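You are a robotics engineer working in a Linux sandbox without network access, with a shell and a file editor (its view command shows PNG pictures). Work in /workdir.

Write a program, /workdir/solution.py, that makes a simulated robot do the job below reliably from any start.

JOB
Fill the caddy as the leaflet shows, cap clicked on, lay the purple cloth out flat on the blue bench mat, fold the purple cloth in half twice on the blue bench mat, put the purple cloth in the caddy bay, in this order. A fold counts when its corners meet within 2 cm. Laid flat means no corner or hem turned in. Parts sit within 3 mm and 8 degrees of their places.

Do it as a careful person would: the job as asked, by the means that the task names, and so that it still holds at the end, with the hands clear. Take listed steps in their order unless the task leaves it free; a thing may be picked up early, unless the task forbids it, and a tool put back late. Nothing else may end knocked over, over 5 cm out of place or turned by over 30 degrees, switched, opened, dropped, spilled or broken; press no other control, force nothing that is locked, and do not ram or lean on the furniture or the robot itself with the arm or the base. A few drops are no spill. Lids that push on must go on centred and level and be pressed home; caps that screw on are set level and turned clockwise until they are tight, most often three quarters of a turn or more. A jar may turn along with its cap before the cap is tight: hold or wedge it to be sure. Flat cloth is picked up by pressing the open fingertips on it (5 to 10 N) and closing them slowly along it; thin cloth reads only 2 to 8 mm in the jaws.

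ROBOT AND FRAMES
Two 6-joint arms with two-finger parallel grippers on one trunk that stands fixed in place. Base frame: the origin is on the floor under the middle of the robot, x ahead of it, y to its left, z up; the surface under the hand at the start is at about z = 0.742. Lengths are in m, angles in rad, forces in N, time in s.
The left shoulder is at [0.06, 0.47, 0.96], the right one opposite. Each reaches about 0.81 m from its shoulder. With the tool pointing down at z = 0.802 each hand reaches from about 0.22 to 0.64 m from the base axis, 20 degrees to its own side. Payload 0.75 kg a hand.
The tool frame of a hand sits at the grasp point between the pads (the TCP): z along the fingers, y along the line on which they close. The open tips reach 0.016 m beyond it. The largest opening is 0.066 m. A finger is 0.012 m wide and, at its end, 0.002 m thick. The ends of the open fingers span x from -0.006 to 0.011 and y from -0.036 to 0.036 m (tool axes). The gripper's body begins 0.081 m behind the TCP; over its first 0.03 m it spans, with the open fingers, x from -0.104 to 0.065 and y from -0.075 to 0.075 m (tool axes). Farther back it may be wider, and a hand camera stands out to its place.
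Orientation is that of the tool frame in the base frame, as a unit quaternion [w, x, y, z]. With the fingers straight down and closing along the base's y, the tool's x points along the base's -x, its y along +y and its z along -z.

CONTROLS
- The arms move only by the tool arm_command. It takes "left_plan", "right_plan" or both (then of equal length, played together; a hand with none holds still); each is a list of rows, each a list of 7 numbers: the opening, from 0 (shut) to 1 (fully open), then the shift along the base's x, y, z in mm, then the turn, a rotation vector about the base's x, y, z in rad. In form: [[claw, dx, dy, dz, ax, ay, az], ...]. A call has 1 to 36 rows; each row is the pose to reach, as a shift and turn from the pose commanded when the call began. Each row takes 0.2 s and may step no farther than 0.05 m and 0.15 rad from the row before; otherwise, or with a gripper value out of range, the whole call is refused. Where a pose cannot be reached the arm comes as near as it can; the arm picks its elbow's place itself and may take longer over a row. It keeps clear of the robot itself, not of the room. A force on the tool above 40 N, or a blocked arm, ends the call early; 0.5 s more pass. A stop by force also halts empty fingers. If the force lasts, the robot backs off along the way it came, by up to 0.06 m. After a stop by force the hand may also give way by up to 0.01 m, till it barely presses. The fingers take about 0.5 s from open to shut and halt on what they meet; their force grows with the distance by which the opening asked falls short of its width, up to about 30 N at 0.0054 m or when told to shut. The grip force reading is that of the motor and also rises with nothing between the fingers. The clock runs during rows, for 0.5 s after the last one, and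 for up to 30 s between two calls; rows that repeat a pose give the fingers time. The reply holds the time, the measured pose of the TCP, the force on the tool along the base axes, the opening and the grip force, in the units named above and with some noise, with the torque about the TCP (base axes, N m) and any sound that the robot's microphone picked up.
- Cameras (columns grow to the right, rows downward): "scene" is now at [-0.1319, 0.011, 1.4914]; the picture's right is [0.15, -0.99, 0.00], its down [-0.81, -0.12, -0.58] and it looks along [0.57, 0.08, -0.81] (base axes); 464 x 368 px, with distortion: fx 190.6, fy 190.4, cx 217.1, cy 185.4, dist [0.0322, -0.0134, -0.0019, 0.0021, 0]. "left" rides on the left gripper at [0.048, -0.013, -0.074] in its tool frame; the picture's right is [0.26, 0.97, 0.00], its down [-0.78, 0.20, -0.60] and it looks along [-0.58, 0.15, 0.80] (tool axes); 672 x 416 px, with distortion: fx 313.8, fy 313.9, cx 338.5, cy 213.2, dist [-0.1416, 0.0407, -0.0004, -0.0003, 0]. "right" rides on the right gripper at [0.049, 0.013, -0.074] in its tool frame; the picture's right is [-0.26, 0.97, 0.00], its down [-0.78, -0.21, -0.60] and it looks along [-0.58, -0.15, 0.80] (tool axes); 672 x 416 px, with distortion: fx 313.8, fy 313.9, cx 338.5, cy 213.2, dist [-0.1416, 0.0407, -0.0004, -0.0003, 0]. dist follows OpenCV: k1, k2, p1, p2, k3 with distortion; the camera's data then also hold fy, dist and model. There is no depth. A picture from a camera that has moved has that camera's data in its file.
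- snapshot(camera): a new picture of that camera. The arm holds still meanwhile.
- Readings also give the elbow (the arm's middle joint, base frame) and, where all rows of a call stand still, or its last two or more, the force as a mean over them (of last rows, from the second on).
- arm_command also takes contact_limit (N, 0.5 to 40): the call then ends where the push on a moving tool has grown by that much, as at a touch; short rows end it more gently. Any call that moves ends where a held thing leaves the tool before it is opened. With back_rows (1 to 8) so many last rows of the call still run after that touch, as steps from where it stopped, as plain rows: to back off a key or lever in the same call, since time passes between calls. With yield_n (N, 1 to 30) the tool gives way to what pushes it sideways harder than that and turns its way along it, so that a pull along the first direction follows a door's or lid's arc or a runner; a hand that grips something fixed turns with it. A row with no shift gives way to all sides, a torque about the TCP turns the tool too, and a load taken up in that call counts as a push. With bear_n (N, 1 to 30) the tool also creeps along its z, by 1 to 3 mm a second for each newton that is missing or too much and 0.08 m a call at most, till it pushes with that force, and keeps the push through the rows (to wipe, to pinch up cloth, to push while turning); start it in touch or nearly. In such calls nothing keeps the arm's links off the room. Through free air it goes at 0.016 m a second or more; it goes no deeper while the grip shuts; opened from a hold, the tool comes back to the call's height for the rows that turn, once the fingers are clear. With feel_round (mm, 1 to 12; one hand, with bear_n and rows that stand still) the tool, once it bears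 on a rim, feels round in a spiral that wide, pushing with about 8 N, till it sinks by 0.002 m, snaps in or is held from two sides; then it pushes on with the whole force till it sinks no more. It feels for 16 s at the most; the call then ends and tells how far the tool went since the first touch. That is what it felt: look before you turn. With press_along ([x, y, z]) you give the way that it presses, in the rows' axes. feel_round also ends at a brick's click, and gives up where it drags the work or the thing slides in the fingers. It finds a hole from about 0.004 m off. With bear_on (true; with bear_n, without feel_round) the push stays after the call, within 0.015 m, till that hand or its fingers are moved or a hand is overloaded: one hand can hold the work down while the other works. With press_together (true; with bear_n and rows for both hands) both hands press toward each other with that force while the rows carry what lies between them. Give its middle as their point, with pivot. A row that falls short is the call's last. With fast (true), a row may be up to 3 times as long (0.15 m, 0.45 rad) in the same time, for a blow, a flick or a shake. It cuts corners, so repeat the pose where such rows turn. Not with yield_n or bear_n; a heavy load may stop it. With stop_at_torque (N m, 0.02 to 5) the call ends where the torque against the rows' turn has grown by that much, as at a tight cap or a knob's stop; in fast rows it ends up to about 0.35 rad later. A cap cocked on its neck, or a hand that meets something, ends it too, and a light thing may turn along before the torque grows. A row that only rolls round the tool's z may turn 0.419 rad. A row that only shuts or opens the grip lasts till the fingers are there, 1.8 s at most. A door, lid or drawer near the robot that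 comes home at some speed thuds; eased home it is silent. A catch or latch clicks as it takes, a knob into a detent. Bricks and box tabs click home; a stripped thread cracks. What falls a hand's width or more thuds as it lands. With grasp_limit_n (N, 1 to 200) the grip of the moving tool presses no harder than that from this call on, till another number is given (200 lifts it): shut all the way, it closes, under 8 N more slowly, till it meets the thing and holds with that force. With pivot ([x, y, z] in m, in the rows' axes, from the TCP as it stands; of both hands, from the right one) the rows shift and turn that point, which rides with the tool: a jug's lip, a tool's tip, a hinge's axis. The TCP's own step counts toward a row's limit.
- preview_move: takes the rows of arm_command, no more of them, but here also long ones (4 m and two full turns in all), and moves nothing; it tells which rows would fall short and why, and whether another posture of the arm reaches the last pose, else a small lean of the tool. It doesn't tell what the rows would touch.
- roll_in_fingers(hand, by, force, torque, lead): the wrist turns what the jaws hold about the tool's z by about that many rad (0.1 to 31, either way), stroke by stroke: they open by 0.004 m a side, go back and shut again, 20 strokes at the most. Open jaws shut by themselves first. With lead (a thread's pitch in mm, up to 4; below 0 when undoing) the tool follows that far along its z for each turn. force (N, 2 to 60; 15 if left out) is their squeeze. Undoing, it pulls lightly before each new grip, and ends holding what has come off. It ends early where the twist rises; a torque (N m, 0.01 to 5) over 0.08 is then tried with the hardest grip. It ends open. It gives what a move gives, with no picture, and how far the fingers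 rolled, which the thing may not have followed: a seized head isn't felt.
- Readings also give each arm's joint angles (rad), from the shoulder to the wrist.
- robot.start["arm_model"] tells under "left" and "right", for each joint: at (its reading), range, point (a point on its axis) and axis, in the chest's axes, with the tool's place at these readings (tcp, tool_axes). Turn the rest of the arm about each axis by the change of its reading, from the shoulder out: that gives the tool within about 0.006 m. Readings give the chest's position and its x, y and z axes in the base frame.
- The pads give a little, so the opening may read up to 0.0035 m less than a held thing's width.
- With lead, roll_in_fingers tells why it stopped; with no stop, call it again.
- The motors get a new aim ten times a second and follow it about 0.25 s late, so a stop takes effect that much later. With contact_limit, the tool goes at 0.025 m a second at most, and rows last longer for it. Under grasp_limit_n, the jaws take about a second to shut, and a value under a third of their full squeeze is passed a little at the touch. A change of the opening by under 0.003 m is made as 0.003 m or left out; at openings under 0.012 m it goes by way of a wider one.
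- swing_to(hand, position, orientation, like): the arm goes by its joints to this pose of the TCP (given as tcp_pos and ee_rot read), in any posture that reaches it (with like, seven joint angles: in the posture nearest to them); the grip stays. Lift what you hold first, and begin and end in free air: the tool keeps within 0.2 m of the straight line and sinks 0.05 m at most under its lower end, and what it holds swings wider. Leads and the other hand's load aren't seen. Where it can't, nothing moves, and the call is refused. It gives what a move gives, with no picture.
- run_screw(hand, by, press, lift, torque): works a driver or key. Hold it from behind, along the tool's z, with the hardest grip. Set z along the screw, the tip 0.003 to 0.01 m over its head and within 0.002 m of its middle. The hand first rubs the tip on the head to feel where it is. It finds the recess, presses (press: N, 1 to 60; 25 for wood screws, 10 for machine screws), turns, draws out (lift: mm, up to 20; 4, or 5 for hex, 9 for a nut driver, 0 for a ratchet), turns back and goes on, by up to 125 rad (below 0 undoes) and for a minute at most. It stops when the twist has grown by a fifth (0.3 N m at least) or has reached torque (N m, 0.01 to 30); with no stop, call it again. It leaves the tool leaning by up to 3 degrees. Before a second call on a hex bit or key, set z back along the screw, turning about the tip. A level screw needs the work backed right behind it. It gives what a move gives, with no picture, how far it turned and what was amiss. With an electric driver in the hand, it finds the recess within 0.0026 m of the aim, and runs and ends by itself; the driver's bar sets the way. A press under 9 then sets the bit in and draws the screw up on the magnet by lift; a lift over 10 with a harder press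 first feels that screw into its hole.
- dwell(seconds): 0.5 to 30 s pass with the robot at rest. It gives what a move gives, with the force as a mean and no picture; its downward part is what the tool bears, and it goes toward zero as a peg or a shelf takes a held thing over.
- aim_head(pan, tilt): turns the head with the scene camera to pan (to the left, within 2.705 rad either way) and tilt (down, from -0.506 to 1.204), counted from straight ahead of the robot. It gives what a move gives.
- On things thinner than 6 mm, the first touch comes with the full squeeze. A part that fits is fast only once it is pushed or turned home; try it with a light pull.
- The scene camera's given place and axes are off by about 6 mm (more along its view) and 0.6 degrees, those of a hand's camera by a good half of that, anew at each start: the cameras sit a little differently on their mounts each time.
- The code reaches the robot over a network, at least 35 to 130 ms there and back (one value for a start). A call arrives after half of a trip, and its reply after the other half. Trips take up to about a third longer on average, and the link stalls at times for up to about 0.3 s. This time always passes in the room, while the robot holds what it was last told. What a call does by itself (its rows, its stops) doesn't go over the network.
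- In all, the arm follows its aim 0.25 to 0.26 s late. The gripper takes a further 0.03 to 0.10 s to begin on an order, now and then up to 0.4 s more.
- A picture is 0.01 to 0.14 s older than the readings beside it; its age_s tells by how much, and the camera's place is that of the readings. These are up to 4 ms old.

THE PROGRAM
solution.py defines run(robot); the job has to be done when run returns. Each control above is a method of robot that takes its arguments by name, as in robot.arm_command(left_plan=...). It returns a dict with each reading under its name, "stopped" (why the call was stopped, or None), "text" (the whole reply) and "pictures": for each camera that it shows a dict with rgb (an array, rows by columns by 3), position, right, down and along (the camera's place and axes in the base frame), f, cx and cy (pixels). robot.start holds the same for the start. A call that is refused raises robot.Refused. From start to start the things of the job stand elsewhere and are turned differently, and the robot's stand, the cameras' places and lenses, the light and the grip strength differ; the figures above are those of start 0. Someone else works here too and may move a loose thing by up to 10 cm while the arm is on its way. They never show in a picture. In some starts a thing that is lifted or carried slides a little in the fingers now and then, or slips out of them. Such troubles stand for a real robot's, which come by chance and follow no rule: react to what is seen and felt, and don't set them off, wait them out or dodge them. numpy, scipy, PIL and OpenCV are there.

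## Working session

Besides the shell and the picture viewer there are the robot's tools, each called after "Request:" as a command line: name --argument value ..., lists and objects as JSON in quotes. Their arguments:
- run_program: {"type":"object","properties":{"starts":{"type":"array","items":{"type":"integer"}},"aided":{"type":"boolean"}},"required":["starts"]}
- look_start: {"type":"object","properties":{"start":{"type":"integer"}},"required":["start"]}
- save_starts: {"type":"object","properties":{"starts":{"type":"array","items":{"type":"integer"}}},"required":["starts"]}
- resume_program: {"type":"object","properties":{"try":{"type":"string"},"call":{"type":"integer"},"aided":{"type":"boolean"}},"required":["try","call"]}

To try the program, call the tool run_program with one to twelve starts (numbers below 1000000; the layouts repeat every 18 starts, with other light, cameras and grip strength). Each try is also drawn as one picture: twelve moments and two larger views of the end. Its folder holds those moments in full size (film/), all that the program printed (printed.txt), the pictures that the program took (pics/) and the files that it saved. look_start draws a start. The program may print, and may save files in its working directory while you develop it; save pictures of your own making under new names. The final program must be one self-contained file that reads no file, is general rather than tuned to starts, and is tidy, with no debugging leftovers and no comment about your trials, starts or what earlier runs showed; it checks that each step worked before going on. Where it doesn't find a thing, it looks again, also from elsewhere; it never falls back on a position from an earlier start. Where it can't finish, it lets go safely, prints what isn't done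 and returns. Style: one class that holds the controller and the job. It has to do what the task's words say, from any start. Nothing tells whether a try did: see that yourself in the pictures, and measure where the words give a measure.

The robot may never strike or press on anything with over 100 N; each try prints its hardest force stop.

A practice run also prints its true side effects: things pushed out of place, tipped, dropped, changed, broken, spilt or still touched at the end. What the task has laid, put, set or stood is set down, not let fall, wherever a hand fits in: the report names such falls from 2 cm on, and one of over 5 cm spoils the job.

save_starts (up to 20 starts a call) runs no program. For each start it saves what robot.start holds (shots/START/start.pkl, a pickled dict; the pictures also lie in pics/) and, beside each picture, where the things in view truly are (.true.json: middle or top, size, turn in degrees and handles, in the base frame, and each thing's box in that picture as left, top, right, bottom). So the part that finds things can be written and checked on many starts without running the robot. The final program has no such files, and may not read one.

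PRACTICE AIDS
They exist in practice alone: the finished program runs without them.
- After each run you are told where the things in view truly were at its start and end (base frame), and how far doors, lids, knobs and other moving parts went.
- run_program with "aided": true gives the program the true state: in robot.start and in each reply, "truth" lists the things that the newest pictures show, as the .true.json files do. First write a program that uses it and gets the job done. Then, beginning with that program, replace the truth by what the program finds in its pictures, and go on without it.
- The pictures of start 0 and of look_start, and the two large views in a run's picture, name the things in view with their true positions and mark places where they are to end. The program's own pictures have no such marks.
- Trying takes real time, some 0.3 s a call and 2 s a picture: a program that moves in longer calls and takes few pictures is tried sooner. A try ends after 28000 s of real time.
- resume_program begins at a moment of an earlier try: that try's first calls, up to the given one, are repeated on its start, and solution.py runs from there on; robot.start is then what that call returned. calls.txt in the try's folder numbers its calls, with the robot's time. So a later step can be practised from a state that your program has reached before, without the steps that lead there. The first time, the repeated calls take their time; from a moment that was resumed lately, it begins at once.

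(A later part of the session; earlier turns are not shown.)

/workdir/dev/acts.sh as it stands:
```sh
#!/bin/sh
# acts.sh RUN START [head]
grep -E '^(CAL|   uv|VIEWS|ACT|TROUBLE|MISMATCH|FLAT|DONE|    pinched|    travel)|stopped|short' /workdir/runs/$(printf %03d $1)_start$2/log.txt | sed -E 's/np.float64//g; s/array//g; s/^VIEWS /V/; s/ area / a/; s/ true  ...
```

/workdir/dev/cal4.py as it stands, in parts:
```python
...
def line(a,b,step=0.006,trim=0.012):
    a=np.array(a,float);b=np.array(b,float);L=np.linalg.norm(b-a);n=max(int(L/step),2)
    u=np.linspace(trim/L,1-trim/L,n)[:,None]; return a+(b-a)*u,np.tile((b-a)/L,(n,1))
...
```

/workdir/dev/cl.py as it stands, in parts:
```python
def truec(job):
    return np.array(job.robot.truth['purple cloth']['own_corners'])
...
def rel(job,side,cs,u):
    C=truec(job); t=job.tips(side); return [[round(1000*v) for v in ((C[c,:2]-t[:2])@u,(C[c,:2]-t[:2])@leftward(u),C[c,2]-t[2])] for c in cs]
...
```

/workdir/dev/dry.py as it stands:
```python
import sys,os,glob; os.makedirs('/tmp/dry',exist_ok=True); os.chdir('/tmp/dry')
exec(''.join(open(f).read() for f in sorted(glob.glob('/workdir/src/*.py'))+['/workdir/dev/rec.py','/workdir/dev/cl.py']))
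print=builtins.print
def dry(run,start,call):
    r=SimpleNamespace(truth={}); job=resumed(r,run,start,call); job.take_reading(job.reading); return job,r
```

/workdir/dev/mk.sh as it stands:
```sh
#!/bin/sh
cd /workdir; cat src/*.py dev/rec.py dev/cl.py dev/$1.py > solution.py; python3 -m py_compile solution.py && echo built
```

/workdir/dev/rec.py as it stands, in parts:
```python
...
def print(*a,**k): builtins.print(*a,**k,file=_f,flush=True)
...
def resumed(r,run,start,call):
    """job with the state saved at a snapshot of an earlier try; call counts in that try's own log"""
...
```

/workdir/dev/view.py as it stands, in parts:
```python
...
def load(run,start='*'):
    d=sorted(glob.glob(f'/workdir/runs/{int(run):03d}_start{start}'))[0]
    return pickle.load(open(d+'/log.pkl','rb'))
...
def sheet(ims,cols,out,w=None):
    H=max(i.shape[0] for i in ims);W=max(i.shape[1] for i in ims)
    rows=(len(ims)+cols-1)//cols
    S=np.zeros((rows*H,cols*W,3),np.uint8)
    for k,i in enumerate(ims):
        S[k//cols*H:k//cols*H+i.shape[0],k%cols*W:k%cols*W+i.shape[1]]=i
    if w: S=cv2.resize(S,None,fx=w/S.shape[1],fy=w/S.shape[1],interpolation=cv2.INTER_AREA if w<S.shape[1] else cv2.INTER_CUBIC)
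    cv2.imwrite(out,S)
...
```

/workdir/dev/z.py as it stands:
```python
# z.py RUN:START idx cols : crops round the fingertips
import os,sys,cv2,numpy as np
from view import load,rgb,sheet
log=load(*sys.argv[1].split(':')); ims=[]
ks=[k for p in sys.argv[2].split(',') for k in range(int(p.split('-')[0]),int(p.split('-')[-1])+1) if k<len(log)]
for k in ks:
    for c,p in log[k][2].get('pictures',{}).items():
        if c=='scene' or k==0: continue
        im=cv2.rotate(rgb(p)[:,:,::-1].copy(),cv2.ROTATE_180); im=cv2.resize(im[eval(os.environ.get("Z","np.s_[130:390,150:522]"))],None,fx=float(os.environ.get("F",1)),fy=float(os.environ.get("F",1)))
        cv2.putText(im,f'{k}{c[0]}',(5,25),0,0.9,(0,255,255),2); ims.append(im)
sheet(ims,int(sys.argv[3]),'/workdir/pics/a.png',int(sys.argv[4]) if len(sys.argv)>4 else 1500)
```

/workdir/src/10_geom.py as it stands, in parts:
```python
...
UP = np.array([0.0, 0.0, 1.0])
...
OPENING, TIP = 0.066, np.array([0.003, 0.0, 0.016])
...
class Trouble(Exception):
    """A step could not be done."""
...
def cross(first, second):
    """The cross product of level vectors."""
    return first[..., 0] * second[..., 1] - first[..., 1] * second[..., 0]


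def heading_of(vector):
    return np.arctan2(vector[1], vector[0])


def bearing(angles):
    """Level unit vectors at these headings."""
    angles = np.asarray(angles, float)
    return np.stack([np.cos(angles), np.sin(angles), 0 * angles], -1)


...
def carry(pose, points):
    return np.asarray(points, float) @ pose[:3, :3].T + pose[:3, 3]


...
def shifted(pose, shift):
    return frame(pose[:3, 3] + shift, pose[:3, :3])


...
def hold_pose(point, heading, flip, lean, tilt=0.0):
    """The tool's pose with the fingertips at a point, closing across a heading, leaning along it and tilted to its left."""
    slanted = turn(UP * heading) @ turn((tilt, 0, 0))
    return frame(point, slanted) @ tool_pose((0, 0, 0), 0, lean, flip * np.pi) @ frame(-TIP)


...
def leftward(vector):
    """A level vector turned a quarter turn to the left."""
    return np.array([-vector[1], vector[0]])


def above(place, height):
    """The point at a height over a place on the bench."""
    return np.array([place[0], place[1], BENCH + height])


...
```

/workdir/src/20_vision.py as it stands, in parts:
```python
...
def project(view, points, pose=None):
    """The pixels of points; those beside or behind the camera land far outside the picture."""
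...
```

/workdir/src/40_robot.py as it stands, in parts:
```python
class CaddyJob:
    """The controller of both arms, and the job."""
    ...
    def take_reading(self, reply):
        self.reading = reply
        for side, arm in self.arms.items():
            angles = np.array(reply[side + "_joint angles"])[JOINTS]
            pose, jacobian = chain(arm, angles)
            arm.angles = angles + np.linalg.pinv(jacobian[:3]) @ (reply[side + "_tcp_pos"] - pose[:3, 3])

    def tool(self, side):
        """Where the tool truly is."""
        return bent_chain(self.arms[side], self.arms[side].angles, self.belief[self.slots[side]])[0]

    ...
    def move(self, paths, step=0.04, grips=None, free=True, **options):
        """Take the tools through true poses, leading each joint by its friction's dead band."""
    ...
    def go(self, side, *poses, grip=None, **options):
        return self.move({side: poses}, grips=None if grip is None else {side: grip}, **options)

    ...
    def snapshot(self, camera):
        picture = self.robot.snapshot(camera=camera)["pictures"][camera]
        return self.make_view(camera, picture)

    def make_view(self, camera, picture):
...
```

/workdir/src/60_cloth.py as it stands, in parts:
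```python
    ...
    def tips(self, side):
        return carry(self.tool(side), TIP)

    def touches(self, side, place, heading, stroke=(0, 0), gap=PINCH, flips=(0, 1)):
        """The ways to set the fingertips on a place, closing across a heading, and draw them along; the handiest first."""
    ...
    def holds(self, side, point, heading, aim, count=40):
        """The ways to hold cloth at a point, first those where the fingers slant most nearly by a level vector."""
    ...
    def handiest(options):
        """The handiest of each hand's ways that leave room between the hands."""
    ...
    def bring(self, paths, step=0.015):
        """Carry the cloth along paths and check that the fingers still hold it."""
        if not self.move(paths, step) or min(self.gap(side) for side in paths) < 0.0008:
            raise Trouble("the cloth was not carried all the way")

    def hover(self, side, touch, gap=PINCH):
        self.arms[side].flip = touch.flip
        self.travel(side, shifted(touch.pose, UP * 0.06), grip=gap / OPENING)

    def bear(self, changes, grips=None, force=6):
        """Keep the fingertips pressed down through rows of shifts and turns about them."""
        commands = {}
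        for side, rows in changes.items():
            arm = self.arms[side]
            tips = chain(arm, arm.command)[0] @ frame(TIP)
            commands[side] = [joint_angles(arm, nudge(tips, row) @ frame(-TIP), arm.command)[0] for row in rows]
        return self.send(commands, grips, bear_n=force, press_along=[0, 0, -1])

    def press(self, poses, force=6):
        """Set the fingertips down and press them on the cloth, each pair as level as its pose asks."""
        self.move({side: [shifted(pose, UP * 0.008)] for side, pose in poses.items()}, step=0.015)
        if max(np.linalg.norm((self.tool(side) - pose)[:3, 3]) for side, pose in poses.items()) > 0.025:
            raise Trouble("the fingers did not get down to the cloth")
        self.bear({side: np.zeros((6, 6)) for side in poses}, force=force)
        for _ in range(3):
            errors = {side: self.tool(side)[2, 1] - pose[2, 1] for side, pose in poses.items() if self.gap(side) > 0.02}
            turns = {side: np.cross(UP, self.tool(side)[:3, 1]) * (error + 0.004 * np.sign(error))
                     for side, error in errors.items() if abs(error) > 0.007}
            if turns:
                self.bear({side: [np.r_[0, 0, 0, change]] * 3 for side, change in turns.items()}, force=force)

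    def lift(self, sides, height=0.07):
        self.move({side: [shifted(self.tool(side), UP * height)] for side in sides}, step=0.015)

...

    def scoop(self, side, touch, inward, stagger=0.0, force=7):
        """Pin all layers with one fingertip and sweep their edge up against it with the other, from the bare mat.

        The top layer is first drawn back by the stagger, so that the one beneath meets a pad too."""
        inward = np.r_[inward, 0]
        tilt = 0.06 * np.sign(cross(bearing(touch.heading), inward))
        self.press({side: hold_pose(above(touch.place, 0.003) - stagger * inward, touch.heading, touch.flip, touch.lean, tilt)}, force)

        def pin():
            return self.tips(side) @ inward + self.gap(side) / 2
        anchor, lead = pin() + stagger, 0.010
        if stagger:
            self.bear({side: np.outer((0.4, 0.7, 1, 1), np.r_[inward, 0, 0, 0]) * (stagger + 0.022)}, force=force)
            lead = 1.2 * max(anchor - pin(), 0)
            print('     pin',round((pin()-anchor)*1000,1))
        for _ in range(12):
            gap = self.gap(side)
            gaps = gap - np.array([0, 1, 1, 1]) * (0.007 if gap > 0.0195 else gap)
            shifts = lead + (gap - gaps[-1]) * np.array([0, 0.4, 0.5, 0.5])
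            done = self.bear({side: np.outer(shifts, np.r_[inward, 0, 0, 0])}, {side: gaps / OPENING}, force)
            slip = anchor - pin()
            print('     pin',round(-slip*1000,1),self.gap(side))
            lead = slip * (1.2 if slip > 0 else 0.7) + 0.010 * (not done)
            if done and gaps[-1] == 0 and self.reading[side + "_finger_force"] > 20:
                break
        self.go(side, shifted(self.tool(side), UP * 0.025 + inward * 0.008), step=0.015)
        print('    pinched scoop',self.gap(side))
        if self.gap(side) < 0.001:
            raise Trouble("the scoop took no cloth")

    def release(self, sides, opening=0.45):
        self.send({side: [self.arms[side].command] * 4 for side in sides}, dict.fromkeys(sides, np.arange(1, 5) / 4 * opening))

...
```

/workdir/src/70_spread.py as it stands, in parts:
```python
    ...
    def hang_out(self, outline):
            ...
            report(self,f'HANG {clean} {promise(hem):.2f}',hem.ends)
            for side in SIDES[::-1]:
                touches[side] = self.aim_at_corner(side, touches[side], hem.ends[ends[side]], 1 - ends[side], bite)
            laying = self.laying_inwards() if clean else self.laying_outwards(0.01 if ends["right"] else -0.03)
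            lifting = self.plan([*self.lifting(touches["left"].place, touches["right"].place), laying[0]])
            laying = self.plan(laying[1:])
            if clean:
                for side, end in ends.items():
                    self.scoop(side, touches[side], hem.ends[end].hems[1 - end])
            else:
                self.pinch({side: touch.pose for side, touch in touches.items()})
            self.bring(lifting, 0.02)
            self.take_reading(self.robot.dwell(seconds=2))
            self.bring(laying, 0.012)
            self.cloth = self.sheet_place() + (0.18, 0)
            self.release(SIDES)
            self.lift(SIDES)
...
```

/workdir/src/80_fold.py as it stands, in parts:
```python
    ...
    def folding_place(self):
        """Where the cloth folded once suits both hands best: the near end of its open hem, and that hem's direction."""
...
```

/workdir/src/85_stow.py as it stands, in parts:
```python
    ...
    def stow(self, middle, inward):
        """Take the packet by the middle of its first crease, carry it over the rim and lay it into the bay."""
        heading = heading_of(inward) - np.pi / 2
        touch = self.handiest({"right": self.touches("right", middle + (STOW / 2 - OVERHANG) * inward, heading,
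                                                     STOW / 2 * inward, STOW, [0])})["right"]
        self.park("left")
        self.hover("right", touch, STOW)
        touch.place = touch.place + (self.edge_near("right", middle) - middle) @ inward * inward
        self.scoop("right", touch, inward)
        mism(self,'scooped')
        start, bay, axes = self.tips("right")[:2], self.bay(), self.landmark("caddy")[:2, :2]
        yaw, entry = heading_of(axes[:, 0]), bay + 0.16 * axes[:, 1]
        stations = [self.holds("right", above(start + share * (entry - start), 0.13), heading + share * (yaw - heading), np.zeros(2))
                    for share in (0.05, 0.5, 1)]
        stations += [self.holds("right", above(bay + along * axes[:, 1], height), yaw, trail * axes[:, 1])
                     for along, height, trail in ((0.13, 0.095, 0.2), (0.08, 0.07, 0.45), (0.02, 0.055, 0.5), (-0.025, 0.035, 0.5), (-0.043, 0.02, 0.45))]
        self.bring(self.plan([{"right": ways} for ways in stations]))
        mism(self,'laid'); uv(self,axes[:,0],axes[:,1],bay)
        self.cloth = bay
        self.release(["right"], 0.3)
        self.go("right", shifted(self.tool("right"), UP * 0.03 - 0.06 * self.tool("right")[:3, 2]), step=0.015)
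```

```bash
cd /workdir; for s in 1 2 11 5 17 14; do echo "== $s"; sh dev/acts.sh 75 $s 99 90 | tail -n +3; done
```

```text
== 1
V40,42 a0.35 t0.37|HANG False 0.46 [(2, 2), (3, 4)]|spare 0.08|p [0.0024, 0.0026]
V59,61 a0.87 t0.84|FLAT? [289 265 294 264.] [0.7 4.7 6.7 2.8]|[287 252 289 267] [1 4 4 1] [0.26 0.27 0.52 0.53]|HANG True 1.47 [(0, 1), (1, 1)]|    travel 12 0.012 0.025|#69 HL|#70 HL|p scoop 0.0018|#79 HL|p scoop 0.0014
V91,93 a0.98 t0.99|FLAT? [297 289 292 298.] [1.6 1  2.8 7.7]|[294 293 292 290] [9 6 1 1] [0.23 0.23 0.52 0.52]|
== 2
V40,42 a0.46 t0.46|HANG False 0.46 [(2, 3), (3, 4)]|spare 0.08|p [0.0026, 0.0029]|#51 stopped in row 22 (left hand): the held thing left the tool; the commanded pose is now|T:the cloth was not carried all the way
V57,59 a0.21 t0.2|FLAT? [114 154 174 120.] [ 9.1 14.7 14.1 16.9]|[137  76 110  51] [ 1  1 32  2] [0.3  0.26 0.33 0.32]|DRAG [(0, 1)]|p [0.0022]
V75,77 a0.38 t0.37|FLAT? [287  89 330 136.] [15.7 37.8 20.6 10.6]|[165  65  87 285] [1 1 3 1] [0.29 0.31 0.34 0.43]|
== 11
V40,42 a0.45 t0.45|HANG False 0.36 [(2, 22), (3, 6)]|spare 0.03|p [0.0022, 0.0021]
V60,62 a0.89 t0.86|FLAT? [304 282 293 244.] [6.1 5.1 4.5 5.7]|[290 200 292 278] [1 3 1 1] [0.31 0.34 0.54 0.59]|HANG True 1.53 [(0, 9), (1, 6)]|p scoop 0.0018|#80 HL|p scoop 0.0|T:the scoop took no cloth
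V89,91 a0.86 t0.84|FLAT? [301 276 290 240.] [ 6.9 16.8 16.3  1 ]|[276 186 292 259] [ 2 12  1  1] [0.33 0.35 0.54 0.59]|
== 5
V41,43 a0.44 t0.46|HANG False 0.82 [(2, 4), (3, 5)]|spare 0.03|p [0.0024, 0.0029]
V60,62 a0.92 t0.91|FLAT? [297 284 294 266.] [9.4 1.7 6.7 3.5]|[291 252 293 272] [1 2 1 4] [0.31 0.32 0.57 0.58]|HANG True 1.56 [(0, 4), (1, 8)]|#72 HL|p scoop 0.0017|#79 HL|p scoop 0.0014
V92,94 a1.01 t1.0|FLAT? [297 296 300 299.] [2.6 7.3 3.7 3.9]|[297 294 291 294] [-1  6  1  1] [0.26 0.28 0.57 0.56]|
== 17
V40,42 a0.41 t0.42|HANG False 0.66 [(2, 2), (3, 1)]|spare 0.08|p [0.0024, 0.0027]
V59,61 a0.91 t0.87|FLAT? [292 270 295 277.] [4.3 2.7 6.5 2.1]|[290 249 288 274] [1 3 1 1] [0.3  0.32 0.57 0.58]|HANG True 1.40 [(0, 3), (1, 1)]|#71 HL|p scoop 0.0017|#80 HL|p scoop 0.0017
V92,94 a1.01 t1.0|FLAT? [298 298 300 297.] [ 1.8  6.5 12.3  4 ]|[295 282 293 293] [0 2 1 1] [0.21 0.22 0.5  0.51]|
== 14
V35,37 a0.31 t0.32|DRAG [(2, 5)]|p [0.0025]
V50,52 a0.4 t0.4|FLAT? [137 203 323 179.] [ 7.2 12.3 18.3  3.3]|[ 58 239 276 124] [6 1 1 1] [0.34 0.3  0.29 0.45]|HANG False 0.48 [(2, 28), (3, 4)]|spare 0.03|T:the hands cannot get there
V60,62 a0.4 t0.4|FLAT? [135 204 324 180.] [ 8.2 12  19.3  2.7]|[ 58 239 276 124] [6 1 1 1] [0.34 0.3  0.29 0.45]|
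```

```bash
cd /workdir; python3 - <<'E'
p='src/60_cloth.py'; s=open(p).read()
a=s.index('    def scoop(self'); b=s.index('    def release(self')
s=s[:a]+'''    def pin(self, side, touch, inward):
        """Press one fingertip on the cloth and the other on the bare mat beside its edge."""
        tilt = 0.06 * np.sign(cross(bearing(touch.heading), inward))
        self.press({side: hold_pose(above(touch.place, 0.003), touch.heading, touch.flip, touch.lean, tilt)}, 7)

    def scoop(self, side, inward):
        """Sweep the cloth's edge up against the fingertip that pins it, and lift it a little."""
        inward = np.r_[inward, 0]

        def pin():
            return self.tips(side) @ inward + self.gap(side) / 2
        anchor, lead = pin(), 0.010
        for _ in range(12):
            gap = self.gap(side)
            gaps = gap - np.array([0, 1, 1, 1]) * (0.007 if gap > 0.0195 else gap)
            shifts = lead + (gap - gaps[-1]) * np.array([0, 0.4, 0.5, 0.5])
            done = self.bear({side: np.outer(shifts, np.r_[inward, 0, 0, 0])}, {side: gaps / OPENING}, 7)
            slip = anchor - pin()
            print('     pin',round(-slip*1000,1),self.gap(side))
            lead = slip * (1.2 if slip > 0 else 0.7) + 0.010 * (not done)
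            if done and gaps[-1] == 0 and self.reading[side + "_finger_force"] > 20:
                break
        self.go(side, shifted(self.tool(side), UP * 0.025 + inward * 0.008), step=0.015)
        print('    pinched scoop',self.gap(side))
        if self.gap(side) < 0.001:
            raise Trouble("the scoop took no cloth")

'''+s[b:]
s=s.replace('def bear(self, changes, grips=None, force=6):','def bear(self, changes, grips=None, force=6, **options):').replace('bear_n=force, press_along=[0, 0, -1])','bear_n=force, press_along=[0, 0, -1], **options)')
open(p,'w').write(s)
p='src/70_spread.py'; s=open(p).read()
s=s.replace('''                    self.scoop(side, touches[side], hem.ends[end].hems[1 - end])''','''                    self.pin(side, touches[side], hem.ends[end].hems[1 - end])
                    self.scoop(side, hem.ends[end].hems[1 - end])''')
open(p,'w').write(s)
p='src/85_stow.py'; s=open(p).read()
s=s.replace('''        self.scoop("right", touch, inward)''','''        self.pin("right", touch, inward)
        self.scoop("right", inward)''')
open(p,'w').write(s)
E
cat > dev/e48.py <<'E'
def main(r):
    job=resumed(r,67,55,104); near,along=job.folding_place(); across=-leftward(along); job.take_reading(r.start)
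    C=truec(job)[[1,2],:2]; near=along*(C@along).min()+across*(C@across).min(); heading=heading_of(along); crease=job.tips('right')
    gap,pin,inset=0.034,0.021,0.02
    ways=job.handiest({'left':[t for t in job.touches('left',near+inset*across+(pin-gap/2)*along,heading-np.pi/2,gap/2*along,gap) if t.lean>0.15],'right':job.holds('right',crease,heading,0.2*along-0.5*across,80)})
    job.bring({'right':[ways['right'].pose]}); job.hover('left',ways['left'],gap); print('ACT lean',ways['left'].lean,ways['left'].flip)
    job.pin('left',ways['left'],along); job.bear({'left':np.zeros((2,6))},force=7,bear_on=True); r.snapshot(camera='left')
    P=job.tips('left')+np.r_[along,0]*gap/2; d=np.linalg.norm((job.tips('right')-P)[:2]); print('ACT d',d,rel(job,'left',(1,2),along))
    for el,az in ((0.45,0.0),(0.65,0.25),(0.7,0.6),(0.75,0.9)):
        q=P+(d+0.003)*np.r_[np.cos(el)*(np.cos(az)*across+np.sin(az)*along),np.sin(el)]
        try: w=job.handiest({'left':[SimpleNamespace(pose=job.tool('left'),cost=0)],'right':job.holds('right',q,heading-0.5*az,-0.55*across,120)})
        except Trouble: print('ACT no room',el,az); break
        job.move({'right':[w['right'].pose]},0.015); r.snapshot(camera='left'); print('ACT',el,az,rel(job,'left',(1,2),along))
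    def bear(self,*a,_b=CaddyJob.bear,**k):
        d=_b(self,*a,**k); r.snapshot(camera='left'); print('ACT',rel(job,'left',(1,2),along)); return d
    CaddyJob.bear=bear
    job.scoop('left',along); job.lift(['left'],0.03); r.snapshot(camera='left'); print('ACT',rel(job,'left',(1,2),along))
E
sh dev/mk.sh e48
cat > dev/snaps.sh <<'E'
#!/bin/sh
# snaps.sh RUN START skip cols
cd /workdir; K=$(grep snapshot runs/$(printf %03d $1)_start$2/log.txt | awk '{print substr($1,2)}' | tail -n +$((1+${3:-0})) | head -${5:-99} | tr '\n' ',' | sed 's/,$//'); cd dev; python3 z.py $1:$2 $K ${4:-4} 1400
E
```

```text
built
```

Request:
resume_program --try "067_start55" --call 104 --aided true

```text
start 55: the program ran to its end; ended at 307 s after 25 calls; force stops 0; side effects: cc cloth is still touched; picture: runs/076_start55/film.png
truly, at the start (base frame, m): screen cleaner bottle middle [0.648, -0.327, 0.791], turned -80.0 degrees; swab tube middle [0.531, -0.343, 0.784], turned -100.0 degrees; dust brush middle [0.499, -0.453, 0.793], turned -108.0 degrees; spray cap middle [0.611, -0.434, 0.756], turned 99.0 degrees; purple cloth middle [0.441, 0.315, 0.755], its own corners [[0.45, 0.382, 0.748], [0.411, 0.316, 0.741], [0.44, 0.197, 0.741], [0.53, 0.372, 0.741]], 24% lying open; blue bench mat top [0.455, -0.15, 0.742], turned -90.0 degrees; caddy bay top [0.301, -0.335, 0.746], turned -90.0 degrees; cleaning caddy middle [0.335, -0.335, 0.757], turned -90.0 degrees; slim battery middle [0.53, -0.665, 0.756], turned -90.0 degrees
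truly, at the end (base frame, m): screen cleaner bottle middle [0.648, -0.327, 0.791], turned -80.0 degrees; swab tube middle [0.531, -0.343, 0.784], turned -100.0 degrees; dust brush middle [0.499, -0.453, 0.793], turned -108.0 degrees; spray cap middle [0.611, -0.434, 0.756], turned 99.0 degrees; purple cloth middle [0.395, 0.002, 0.757], its own corners [[0.471, 0.138, 0.743], [0.244, -0.041, 0.764], [0.251, -0.019, 0.783], [0.452, 0.137, 0.743]], 39% lying open; caddy bay top [0.301, -0.335, 0.746], turned -90.0 degrees; cleaning caddy middle [0.335, -0.335, 0.757], turned -90.0 degrees; leaflet middle [0.69, -0.021, 0.875], turned -98.0 degrees
```

```bash
cd /workdir; sh dev/acts.sh 76 55 99 130; sh dev/snaps.sh 76 55
```

```text
lean 0.19999999999999984 0|#4 left hand out of reach, approached as far as the arm can: row 4 (row 4: the arm would meet the robot's body; short by 0.0 m and|#5 left hand out of reach, approached as far as the arm can: row 1 (row 1: the arm would meet the robot's body; short by 0.0 m and|d 0.11316833544079723 [[-5, 17, -2], [-6, 17, -1]]|#7 stops so far: 1 | stopped in row 1 (left hand): the arm was blocked (hand on the robot's body); the commanded pose is now the m|0.45 0.0 [[-6, 17, 0], [-6, 17, 2]]|0.65 0.25 [[-6, 16, -1], [-5, 17, 0]]|0.7 0.6 [[-6, 12, -1], [-5, 16, 1]]|0.75 0.9 [[-6, 11, 0], [-5, 16, 1]]|[[-8, 9, -1], [-10, 15, 0]]|[[-8, 9, -1], [-11, 15, 0]]|[[-7, 5, -3], [-9, 15, 1]]|[[-14, 9, 0], [1, 21, 9]]|p scoop 0.0017|[[-19, 7, -9], [0, 20, 10]]|
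```

View /workdir/pics/a.png

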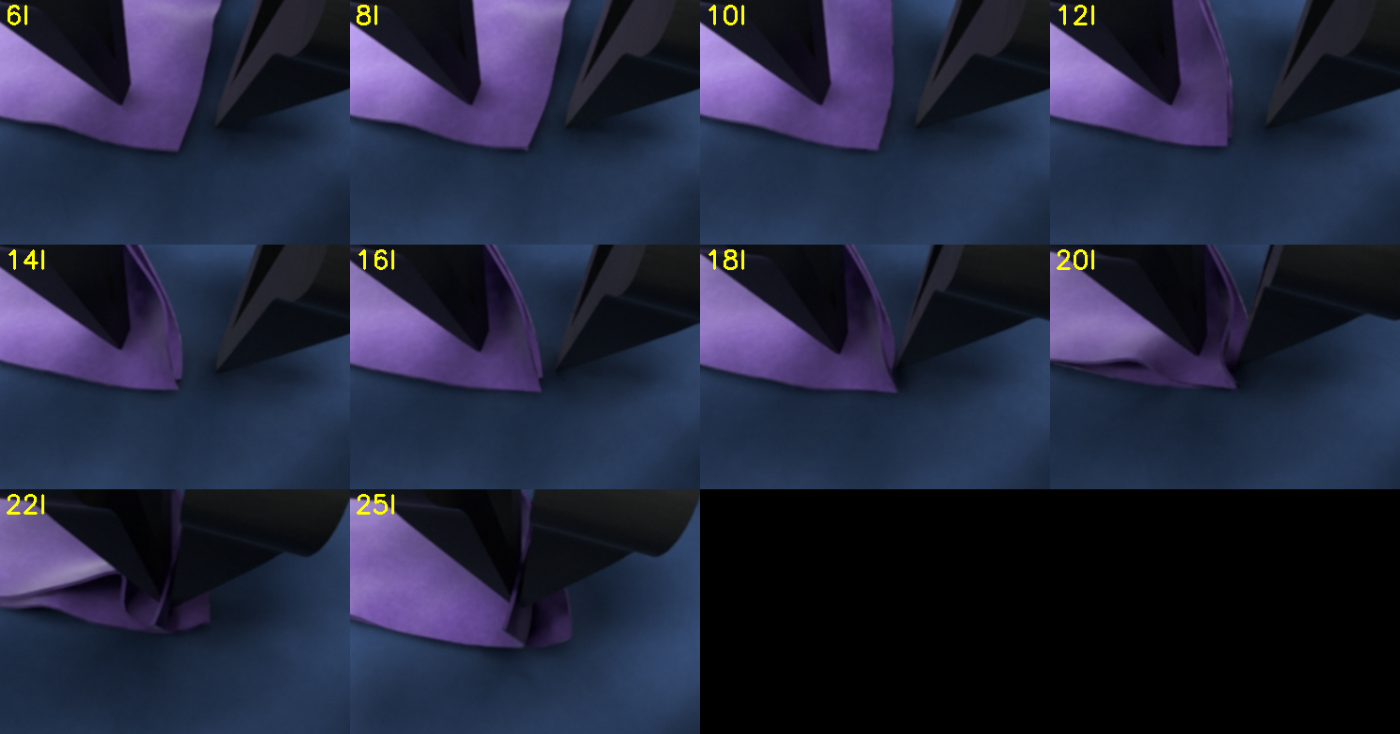

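```bash
cd /workdir; sed -i 's/ if t.lean>0.15\]/]/; s/gap,pin,inset=0.034,0.021,0.02/gap,pin,inset=0.034,0.021,0.024/; s/((0.45,0.0),(0.65,0.25),(0.7,0.6),(0.75,0.9))/((0.6,0.2),(0.75,0.9),(0.7,1.15))/' dev/e48.py; sh dev/mk.sh e48
```

```text
built
```

Request:
resume_program --try "067_start55" --call 104 --aided true

```text
start 55: the program ran to its end; ended at 318 s after 38 calls; force stops 0; side effects: cc cloth is still touched; picture: runs/077_start55/film.png
truly, at the start (base frame, m): screen cleaner bottle middle [0.648, -0.327, 0.791], turned -80.0 degrees; swab tube middle [0.531, -0.343, 0.784], turned -100.0 degrees; dust brush middle [0.499, -0.453, 0.793], turned -108.0 degrees; spray cap middle [0.611, -0.434, 0.756], turned 99.0 degrees; purple cloth middle [0.441, 0.315, 0.755], its own corners [[0.45, 0.382, 0.748], [0.411, 0.316, 0.741], [0.44, 0.197, 0.741], [0.53, 0.372, 0.741]], 24% lying open; blue bench mat top [0.455, -0.15, 0.742], turned -90.0 degrees; caddy bay top [0.301, -0.335, 0.746], turned -90.0 degrees; cleaning caddy middle [0.335, -0.335, 0.757], turned -90.0 degrees; slim battery middle [0.53, -0.665, 0.756], turned -90.0 degrees
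truly, at the end (base frame, m): screen cleaner bottle middle [0.648, -0.327, 0.791], turned -80.0 degrees; swab tube middle [0.531, -0.343, 0.784], turned -100.0 degrees; dust brush middle [0.499, -0.453, 0.793], turned -108.0 degrees; spray cap middle [0.611, -0.434, 0.756], turned 99.0 degrees; purple cloth middle [0.402, -0.001, 0.757], its own corners [[0.466, 0.132, 0.743], [0.283, -0.081, 0.745], [0.278, -0.073, 0.754], [0.461, 0.132, 0.743]], 38% lying open; blue bench mat top [0.455, -0.15, 0.742], turned -90.0 degrees; caddy bay top [0.301, -0.335, 0.746], turned -90.0 degrees; cleaning caddy middle [0.335, -0.335, 0.757], turned -90.0 degrees; leaflet middle [0.69, -0.021, 0.875], turned -98.0 degrees
<run_path>.Trouble: the scoop took no cloth
```

```bash
cd /workdir; sh dev/acts.sh 77 55 99 130; sh dev/snaps.sh 77 55; grep -E 'pin |bear' runs/077_start55/log.txt | cut -c1-120
```

```text
lean 0.09999999999999987 0|d 0.11482324679836613 [[-7, 20, -16], [-8, 18, -15]]|0.6 0.2 [[-11, -7, -3], [-11, -7, -2]]|0.75 0.9 [[-5, -18, 6], [-6, -10, 16]]|0.7 1.15 [[0, -22, 10], [-2, -8, 21]]|[[4, -23, 17], [4, -21, 22]]|[[4, -22, 18], [4, -20, 23]]|[[-2, -23, 18], [-2, -21, 23]]|[[-11, -24, 19], [-10, -21, 25]]|[[-15, -26, 17], [-15, -22, 24]]|[[-8, -38, 2], [-14, -29, 17]]|[[-8, -39, 2], [-7, -37, 10]]|[[-8, -39, 2], [-7, -37, 10]]|[[-9, -39, 2], [-7, -37, 10]]|[[-9, -39, 2], [-8, -37, 10]]|[[-9, -39, 2], [-8, -37, 10]]|[[-10, -39, 2], [-8, -36, 10]]|p scoop 0.0|
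  #4 t=290.2 arm_command l n=6 p=[0.2569, -0.0637, 0.7798] F=[-2.4, 5.9, 8.1] gap=0.034 gf=0.2 {'bear_n': 7, 'press_alon
  #5 t=291.4 arm_command l n=3 p=[0.2582, -0.0628, 0.7791] F=[-2.3, 6.0, 8.7] gap=0.034 gf=0.0 {'bear_n': 7, 'press_alon
  #6 t=292.4 arm_command l n=2 p=[0.2581, -0.0628, 0.7788] F=[-2.2, 6.2, 6.8] gap=0.034 gf=0.1 {'bear_n': 7, 'press_alon
  #14 t=300.7 arm_command l n=4 p=[0.253, -0.0615, 0.7627] F=[0.2, -6.1, 7.2] gap=0.0274 gf=1.2 {'bear_n': 7, 'press_alo
     pin -5.4 0.0274
  #16 t=302.2 arm_command l n=4 p=[0.2522, -0.0617, 0.7626] F=[-2.3, -9.0, 6.2] gap=0.0215 gf=2.7 {'bear_n': 7, 'press_a
     pin -9.4 0.0215
  #18 t=303.7 arm_command l n=4 p=[0.256, -0.0569, 0.7622] F=[-4.8, -8.9, 8.4] gap=0.0158 gf=3.1 {'bear_n': 7, 'press_al
     pin -6.3 0.0158
  #20 t=305.1 arm_command l n=4 p=[0.2619, -0.0507, 0.7618] F=[-6.0, -7.9, 9.2] gap=0.0 gf=18.8 {'bear_n': 7, 'press_alo
     pin -5.8 0.0
  #22 t=306.6 arm_command l n=4 p=[0.2659, -0.0474, 0.7615] F=[-6.1, -8.8, 8.4] gap=0.0 gf=19.0 {'bear_n': 7, 'press_alo
     pin -0.5 0.0
  #24 t=308.1 arm_command l n=4 p=[0.2676, -0.0463, 0.7615] F=[-6.1, -9.7, 8.3] gap=0.0 gf=19.2 {'bear_n': 7, 'press_alo
     pin 1.5 0.0
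  #26 t=309.6 arm_command l n=4 p=[0.2679, -0.046, 0.7615] F=[-6.7, -7.4, 8.6] gap=0.0 gf=18.8 {'bear_n': 7, 'press_alon
     pin 1.9 0.0
  #28 t=311.1 arm_command l n=4 p=[0.2682, -0.0457, 0.7616] F=[-6.6, -6.1, 8.1] gap=0.0 gf=18.7 {'bear_n': 7, 'press_alo
     pin 2.4 0.0
  #30 t=312.5 arm_command l n=4 p=[0.2685, -0.0455, 0.7616] F=[-6.2, -5.1, 7.9] gap=0.0 gf=19.0 {'bear_n': 7, 'press_alo
     pin 2.7 0.0
  #32 t=314.0 arm_command l n=4 p=[0.2687, -0.0452, 0.7616] F=[-5.6, -2.5, 8.6] gap=0.0 gf=18.9 {'bear_n': 7, 'press_alo
     pin 3.1 0.0
  #34 t=315.5 arm_command l n=4 p=[0.2691, -0.0451, 0.7616] F=[-6.1, -0.9, 8.2] gap=0.0 gf=18.6 {'bear_n': 7, 'press_alo
     pin 3.4 0.0
  #36 t=316.9 arm_command l n=4 p=[0.2692, -0.0451, 0.7616] F=[-7.1, -1.2, 7.7] gap=0.0 gf=18.2 {'bear_n': 7, 'press_alo
     pin 3.5 0.0Traceback (most recent call last):
  File "/workdir/dev/z.py", line 5, in <module>
    ks=[k for p in sys.argv[2].split(',') for k in range(int(p.split('-')[0]),int(p.split('-')[-1])+1) if k<len(log)]
                                                         ~~~^^^^^^^^^^^^^^^^^
ValueError: invalid literal for int() with base 10: "ob.scoop('left'"
```

View /workdir/pics/a.png

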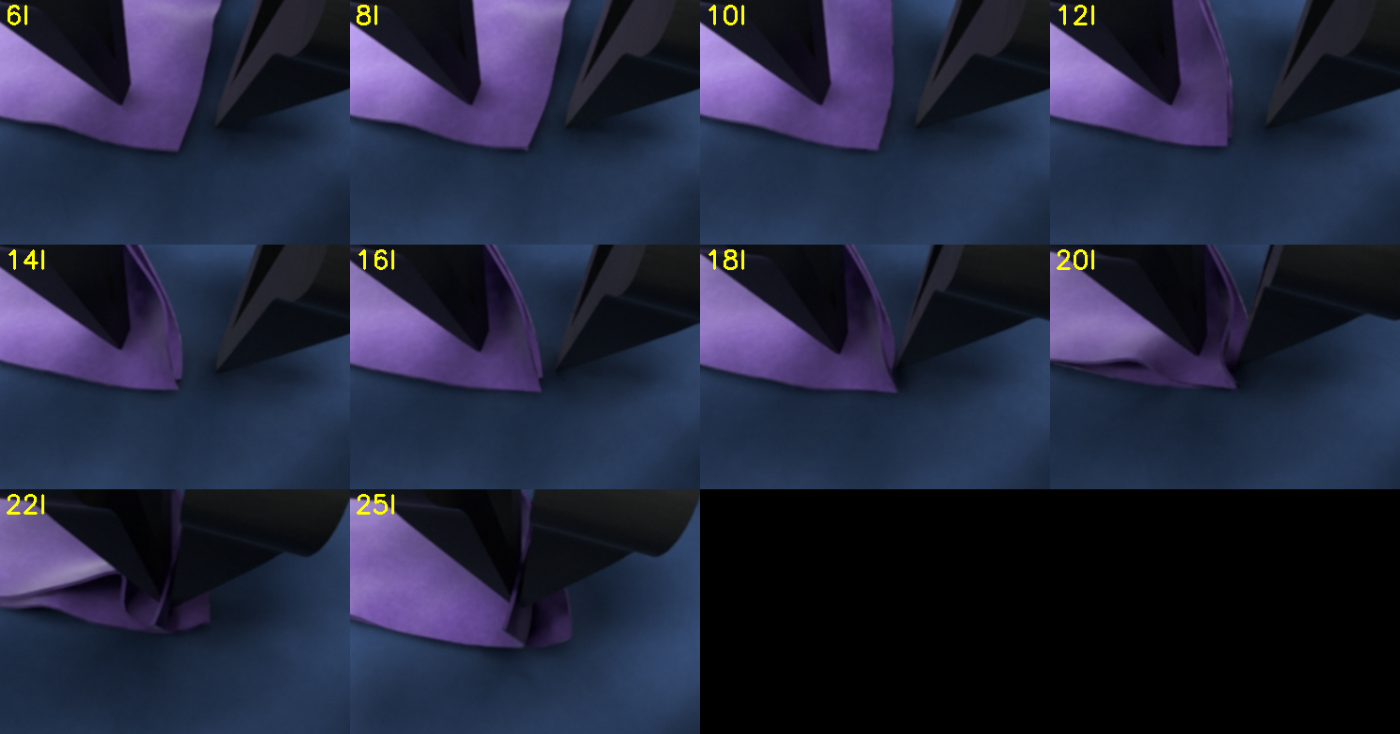

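```bash
cd /workdir; python3 - <<'E'
p='src/60_cloth.py'; s=open(p).read()
s=s.replace('''        self.move({side: [shifted(pose, UP * 0.008)] for side, pose in poses.items()}, step=0.015)
        if max(np.linalg.norm((self.tool(side) - pose)[:3, 3]) for side, pose in poses.items()) > 0.025:
            raise Trouble("the fingers did not get down to the cloth")
        self.bear({side: np.zeros((6, 6)) for side in poses}, force=force)
''','''        self.move({side: [shifted(pose, UP * 0.015)] for side, pose in poses.items()}, step=0.015)
        self.move({side: [shifted(pose, UP * -0.007)] for side, pose in poses.items()}, step=0.006, free=False)
        print('     down',[((self.tool(side)-pose)[:3,3]*1000).round(1) for side,pose in poses.items()])
        if max(np.linalg.norm((self.tool(side) - pose)[:3, 3]) for side, pose in poses.items()) > 0.02:
            raise Trouble("the fingers did not get down to the cloth")
        self.bear({side: np.zeros((4, 6)) for side in poses}, force=force)
''')
s=s.replace('''> 20:
                break''','''> 17:
                break''')
open(p,'w').write(s)
E
sed -i 's/grep snapshot/grep -E "^  #[0-9]+ snapshot"/' dev/snaps.sh; sh dev/mk.sh e48
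```

```text
built
```

Request:
resume_program --try "067_start55" --call 104 --aided true

```text
start 55: the program ran to its end; ended at 304 s after 19 calls; force stops 0; side effects: cc cloth is still touched; picture: runs/078_start55/film.png
truly, at the start (base frame, m): screen cleaner bottle middle [0.648, -0.327, 0.791], turned -80.0 degrees; swab tube middle [0.531, -0.343, 0.784], turned -100.0 degrees; dust brush middle [0.499, -0.453, 0.793], turned -108.0 degrees; spray cap middle [0.611, -0.434, 0.756], turned 99.0 degrees; purple cloth middle [0.441, 0.315, 0.755], its own corners [[0.45, 0.382, 0.748], [0.411, 0.316, 0.741], [0.44, 0.197, 0.741], [0.53, 0.372, 0.741]], 24% lying open; blue bench mat top [0.455, -0.15, 0.742], turned -90.0 degrees; caddy bay top [0.301, -0.335, 0.746], turned -90.0 degrees; cleaning caddy middle [0.335, -0.335, 0.757], turned -90.0 degrees; slim battery middle [0.53, -0.665, 0.756], turned -90.0 degrees
truly, at the end (base frame, m): screen cleaner bottle middle [0.648, -0.327, 0.791], turned -80.0 degrees; swab tube middle [0.531, -0.343, 0.784], turned -100.0 degrees; dust brush middle [0.499, -0.453, 0.793], turned -108.0 degrees; spray cap middle [0.611, -0.434, 0.756], turned 99.0 degrees; purple cloth middle [0.394, -0.017, 0.752], its own corners [[0.468, 0.126, 0.743], [0.241, -0.067, 0.745], [0.24, -0.069, 0.746], [0.463, 0.126, 0.743]], 46% lying open; caddy bay top [0.301, -0.335, 0.746], turned -90.0 degrees; cleaning caddy middle [0.335, -0.335, 0.757], turned -90.0 degrees; leaflet middle [0.69, -0.021, 0.875], turned -98.0 degrees
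<run_path>.Trouble: the scoop took no cloth
```

```bash
cd /workdir; sh dev/acts.sh 78 55 99 130; sh dev/snaps.sh 78 55; grep -E 'pin |down' runs/078_start55/log.txt | cut -c1-60 | tr '\n' ' '
```

```text
lean 0.09999999999999987 0|d 0.10892157714190781 [[-11, 25, -19], [-13, 23, -17]]|0.6 0.2 [[-45, 38, -61], [-46, 37, -60]]|no room 0.75 0.9|[[-49, 29, -67], [-50, 28, -66]]|[[-51, 25, -69], [-52, 23, -68]]|[[-52, 21, -71], [-53, 20, -70]]|[[-55, 19, -73], [-56, 17, -71]]|p scoop 0.0|
     down [array([  6.7, -11.4,  14.9])]      pin 1.0 0.0271      pin -0.6 0.0201      pin -3.2 0.0129      pin -6.6 0.0 
```

View /workdir/pics/a.png

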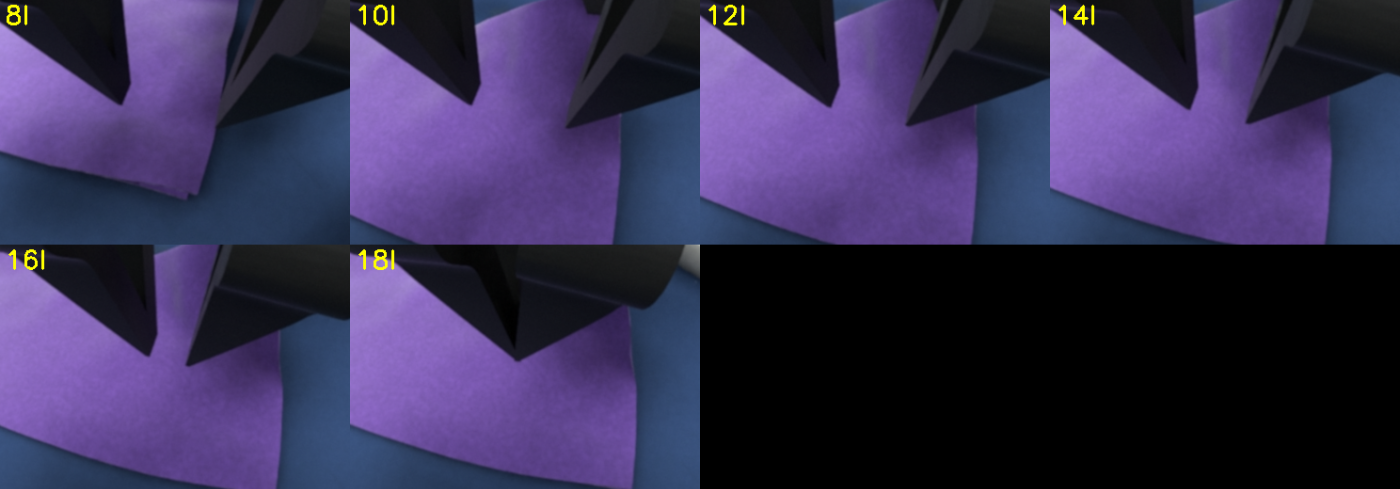

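```bash
cd /workdir; ls runs/078_start55/film | tr '\n' ' '; grep -E '^  #' runs/078_start55/log.txt | head -9 | cut -c1-250; python3 -c "
import cv2,glob
f=sorted(glob.glob('runs/078_start55/film/*'))
im=[cv2.imread(x) for x in f]; print(im[0].shape)
cv2.imwrite('pics/a.png',cv2.hconcat([im[2],im[5]]))"
```

```text
00_280s.png 01_280s.png 02_280s.png 03_296s.png 04_296s.png 05_296s.png 06_296s.png 07_296s.png 08_296s.png 09_304s.png 10_304s.png 11_304s.png   #1 t=282.1 arm_command r n=4 p=[0.3354, -0.1428, 0.7794] F=[0.3, 0.0, 0.8] gap=0.0026 gf=9.8  w=6.9 
  #2 t=286.5 arm_command l n=17 p=[0.2566, -0.0603, 0.8235] F=[-0.3, -0.6, 1.1] gap=0.034 gf=0.1  w=10.6 
  #3 t=288.1 arm_command l n=5 p=[0.2617, -0.0638, 0.7906] F=[-0.6, 2.5, 8.7] gap=0.034 gf=0.0  w=4.2 
  #4 t=290.3 arm_command l n=8 p=[0.2643, -0.0735, 0.779] F=[-1.0, 5.1, 19.2] gap=0.034 gf=0.2  w=5.5 
  #5 t=291.7 arm_command l n=4 p=[0.2624, -0.0703, 0.7801] F=[1.5, -3.0, 13.2] gap=0.034 gf=0.0 {'bear_n': 7, 'press_along': [0, 0, -1]} w=3.4 
  #6 t=292.9 arm_command l n=3 p=[0.2614, -0.0666, 0.7821] F=[-0.6, 4.1, 11.3] gap=0.034 gf=0.1 {'bear_n': 7, 'press_along': [0, 0, -1]} w=3.6 
  #7 t=293.9 arm_command l n=2 p=[0.2611, -0.0661, 0.7823] F=[0.7, 0.5, 10.6] gap=0.034 gf=0.0 {'bear_n': 7, 'press_along': [0, 0, -1], 'bear_on': True} w=3.3 
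  #8 snapshot {'camera': 'left'}
  #9 t=296.4 arm_command r n=8 p=[0.3445, -0.1423, 0.812] F=[-11.5, -12.6, -23.4] gap=0.0026 gf=8.9  w=10.0 
(400, 640, 3)
```

View /workdir/pics/a.png

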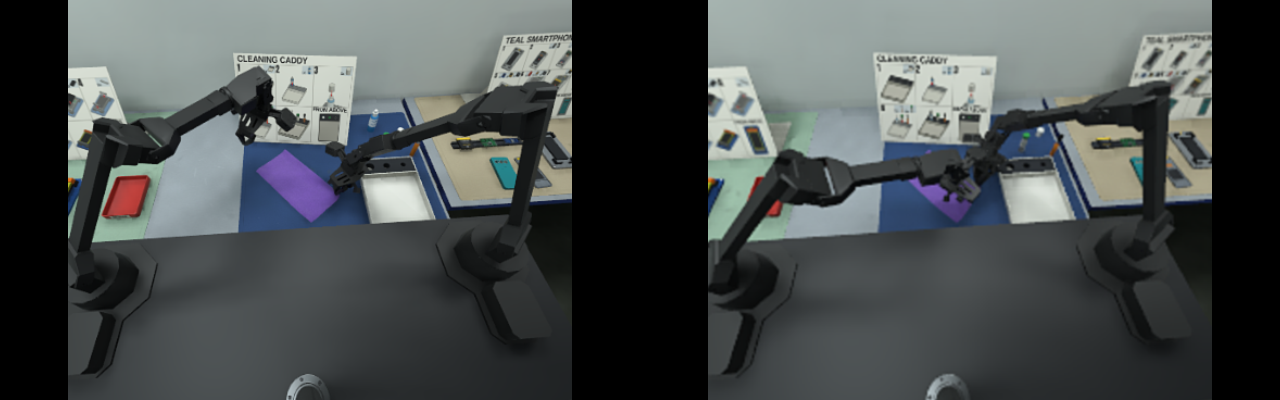

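```bash
cd /workdir/dev; cat > hm.py <<'E'
exec(open('/workdir/dev/dry.py').read())
sys.path.insert(0,'/workdir/dev')
from view import load,rgb as _rgb,sheet
ims=[]
def box(lo,hi): 
    c=np.array(list(product(*zip(lo,hi)))); return [(a,b) for i,a in enumerate(c) for b in c[:i] if (a!=b).sum()==1]
BOX=[((-0.104,-0.075,-0.111),(0.065,0.075,-0.081))]
if len(sys.argv)>2 and sys.argv[1].startswith('['): BOX=eval(sys.argv.pop(1))
for a in sys.argv[1:]:
    run,start,k,cam,side=a.split(':'); k=int(k); log=load(run,start); job,r=dry(int(run),int(start),max(k,1))
    rd=next(x[2] for x in log[k::-1] if 'left_tcp_pos' in x[2]); job.take_reading(rd); p=log[k][2]['pictures'][cam]
    v=job.make_view(cam,dict(p,rgb=_rgb(p)))
    if cam!='scene': v.pose=job.tool(cam)@job.arms[cam].mount
    T=job.tool(side); F=4 if cam=='scene' else 1.5; im=cv2.resize(np.clip((_rgb(p)[...,::-1]/255.)**0.55*255,0,255).astype(np.uint8),None,fx=F,fy=F,interpolation=cv2.INTER_CUBIC)
    P=lambda q: tuple(((project(v,carry(T,[q]))[0]+0.5)*F).astype(int).tolist())
    for b in BOX:
        for e,f in box(*b): cv2.line(im,P(e),P(f),(0,255,255) if e[0]<0 and f[0]<0 else (0,0,255),1)
    x,y=P((-0.02,0,-0.09)); im=cv2.copyMakeBorder(im,600,600,600,600,0); ims.append(im[y+350:y+850,x+350:x+850])
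sheet(ims,3,'/workdir/pics/a.png')
E
python3 hm.py 75:1:0:scene:left 75:1:0:scene:right 75:1:2:scene:left 75:5:0:scene:left 75:17:0:scene:right 75:11:0:scene:left
```

```text
(no output)
```

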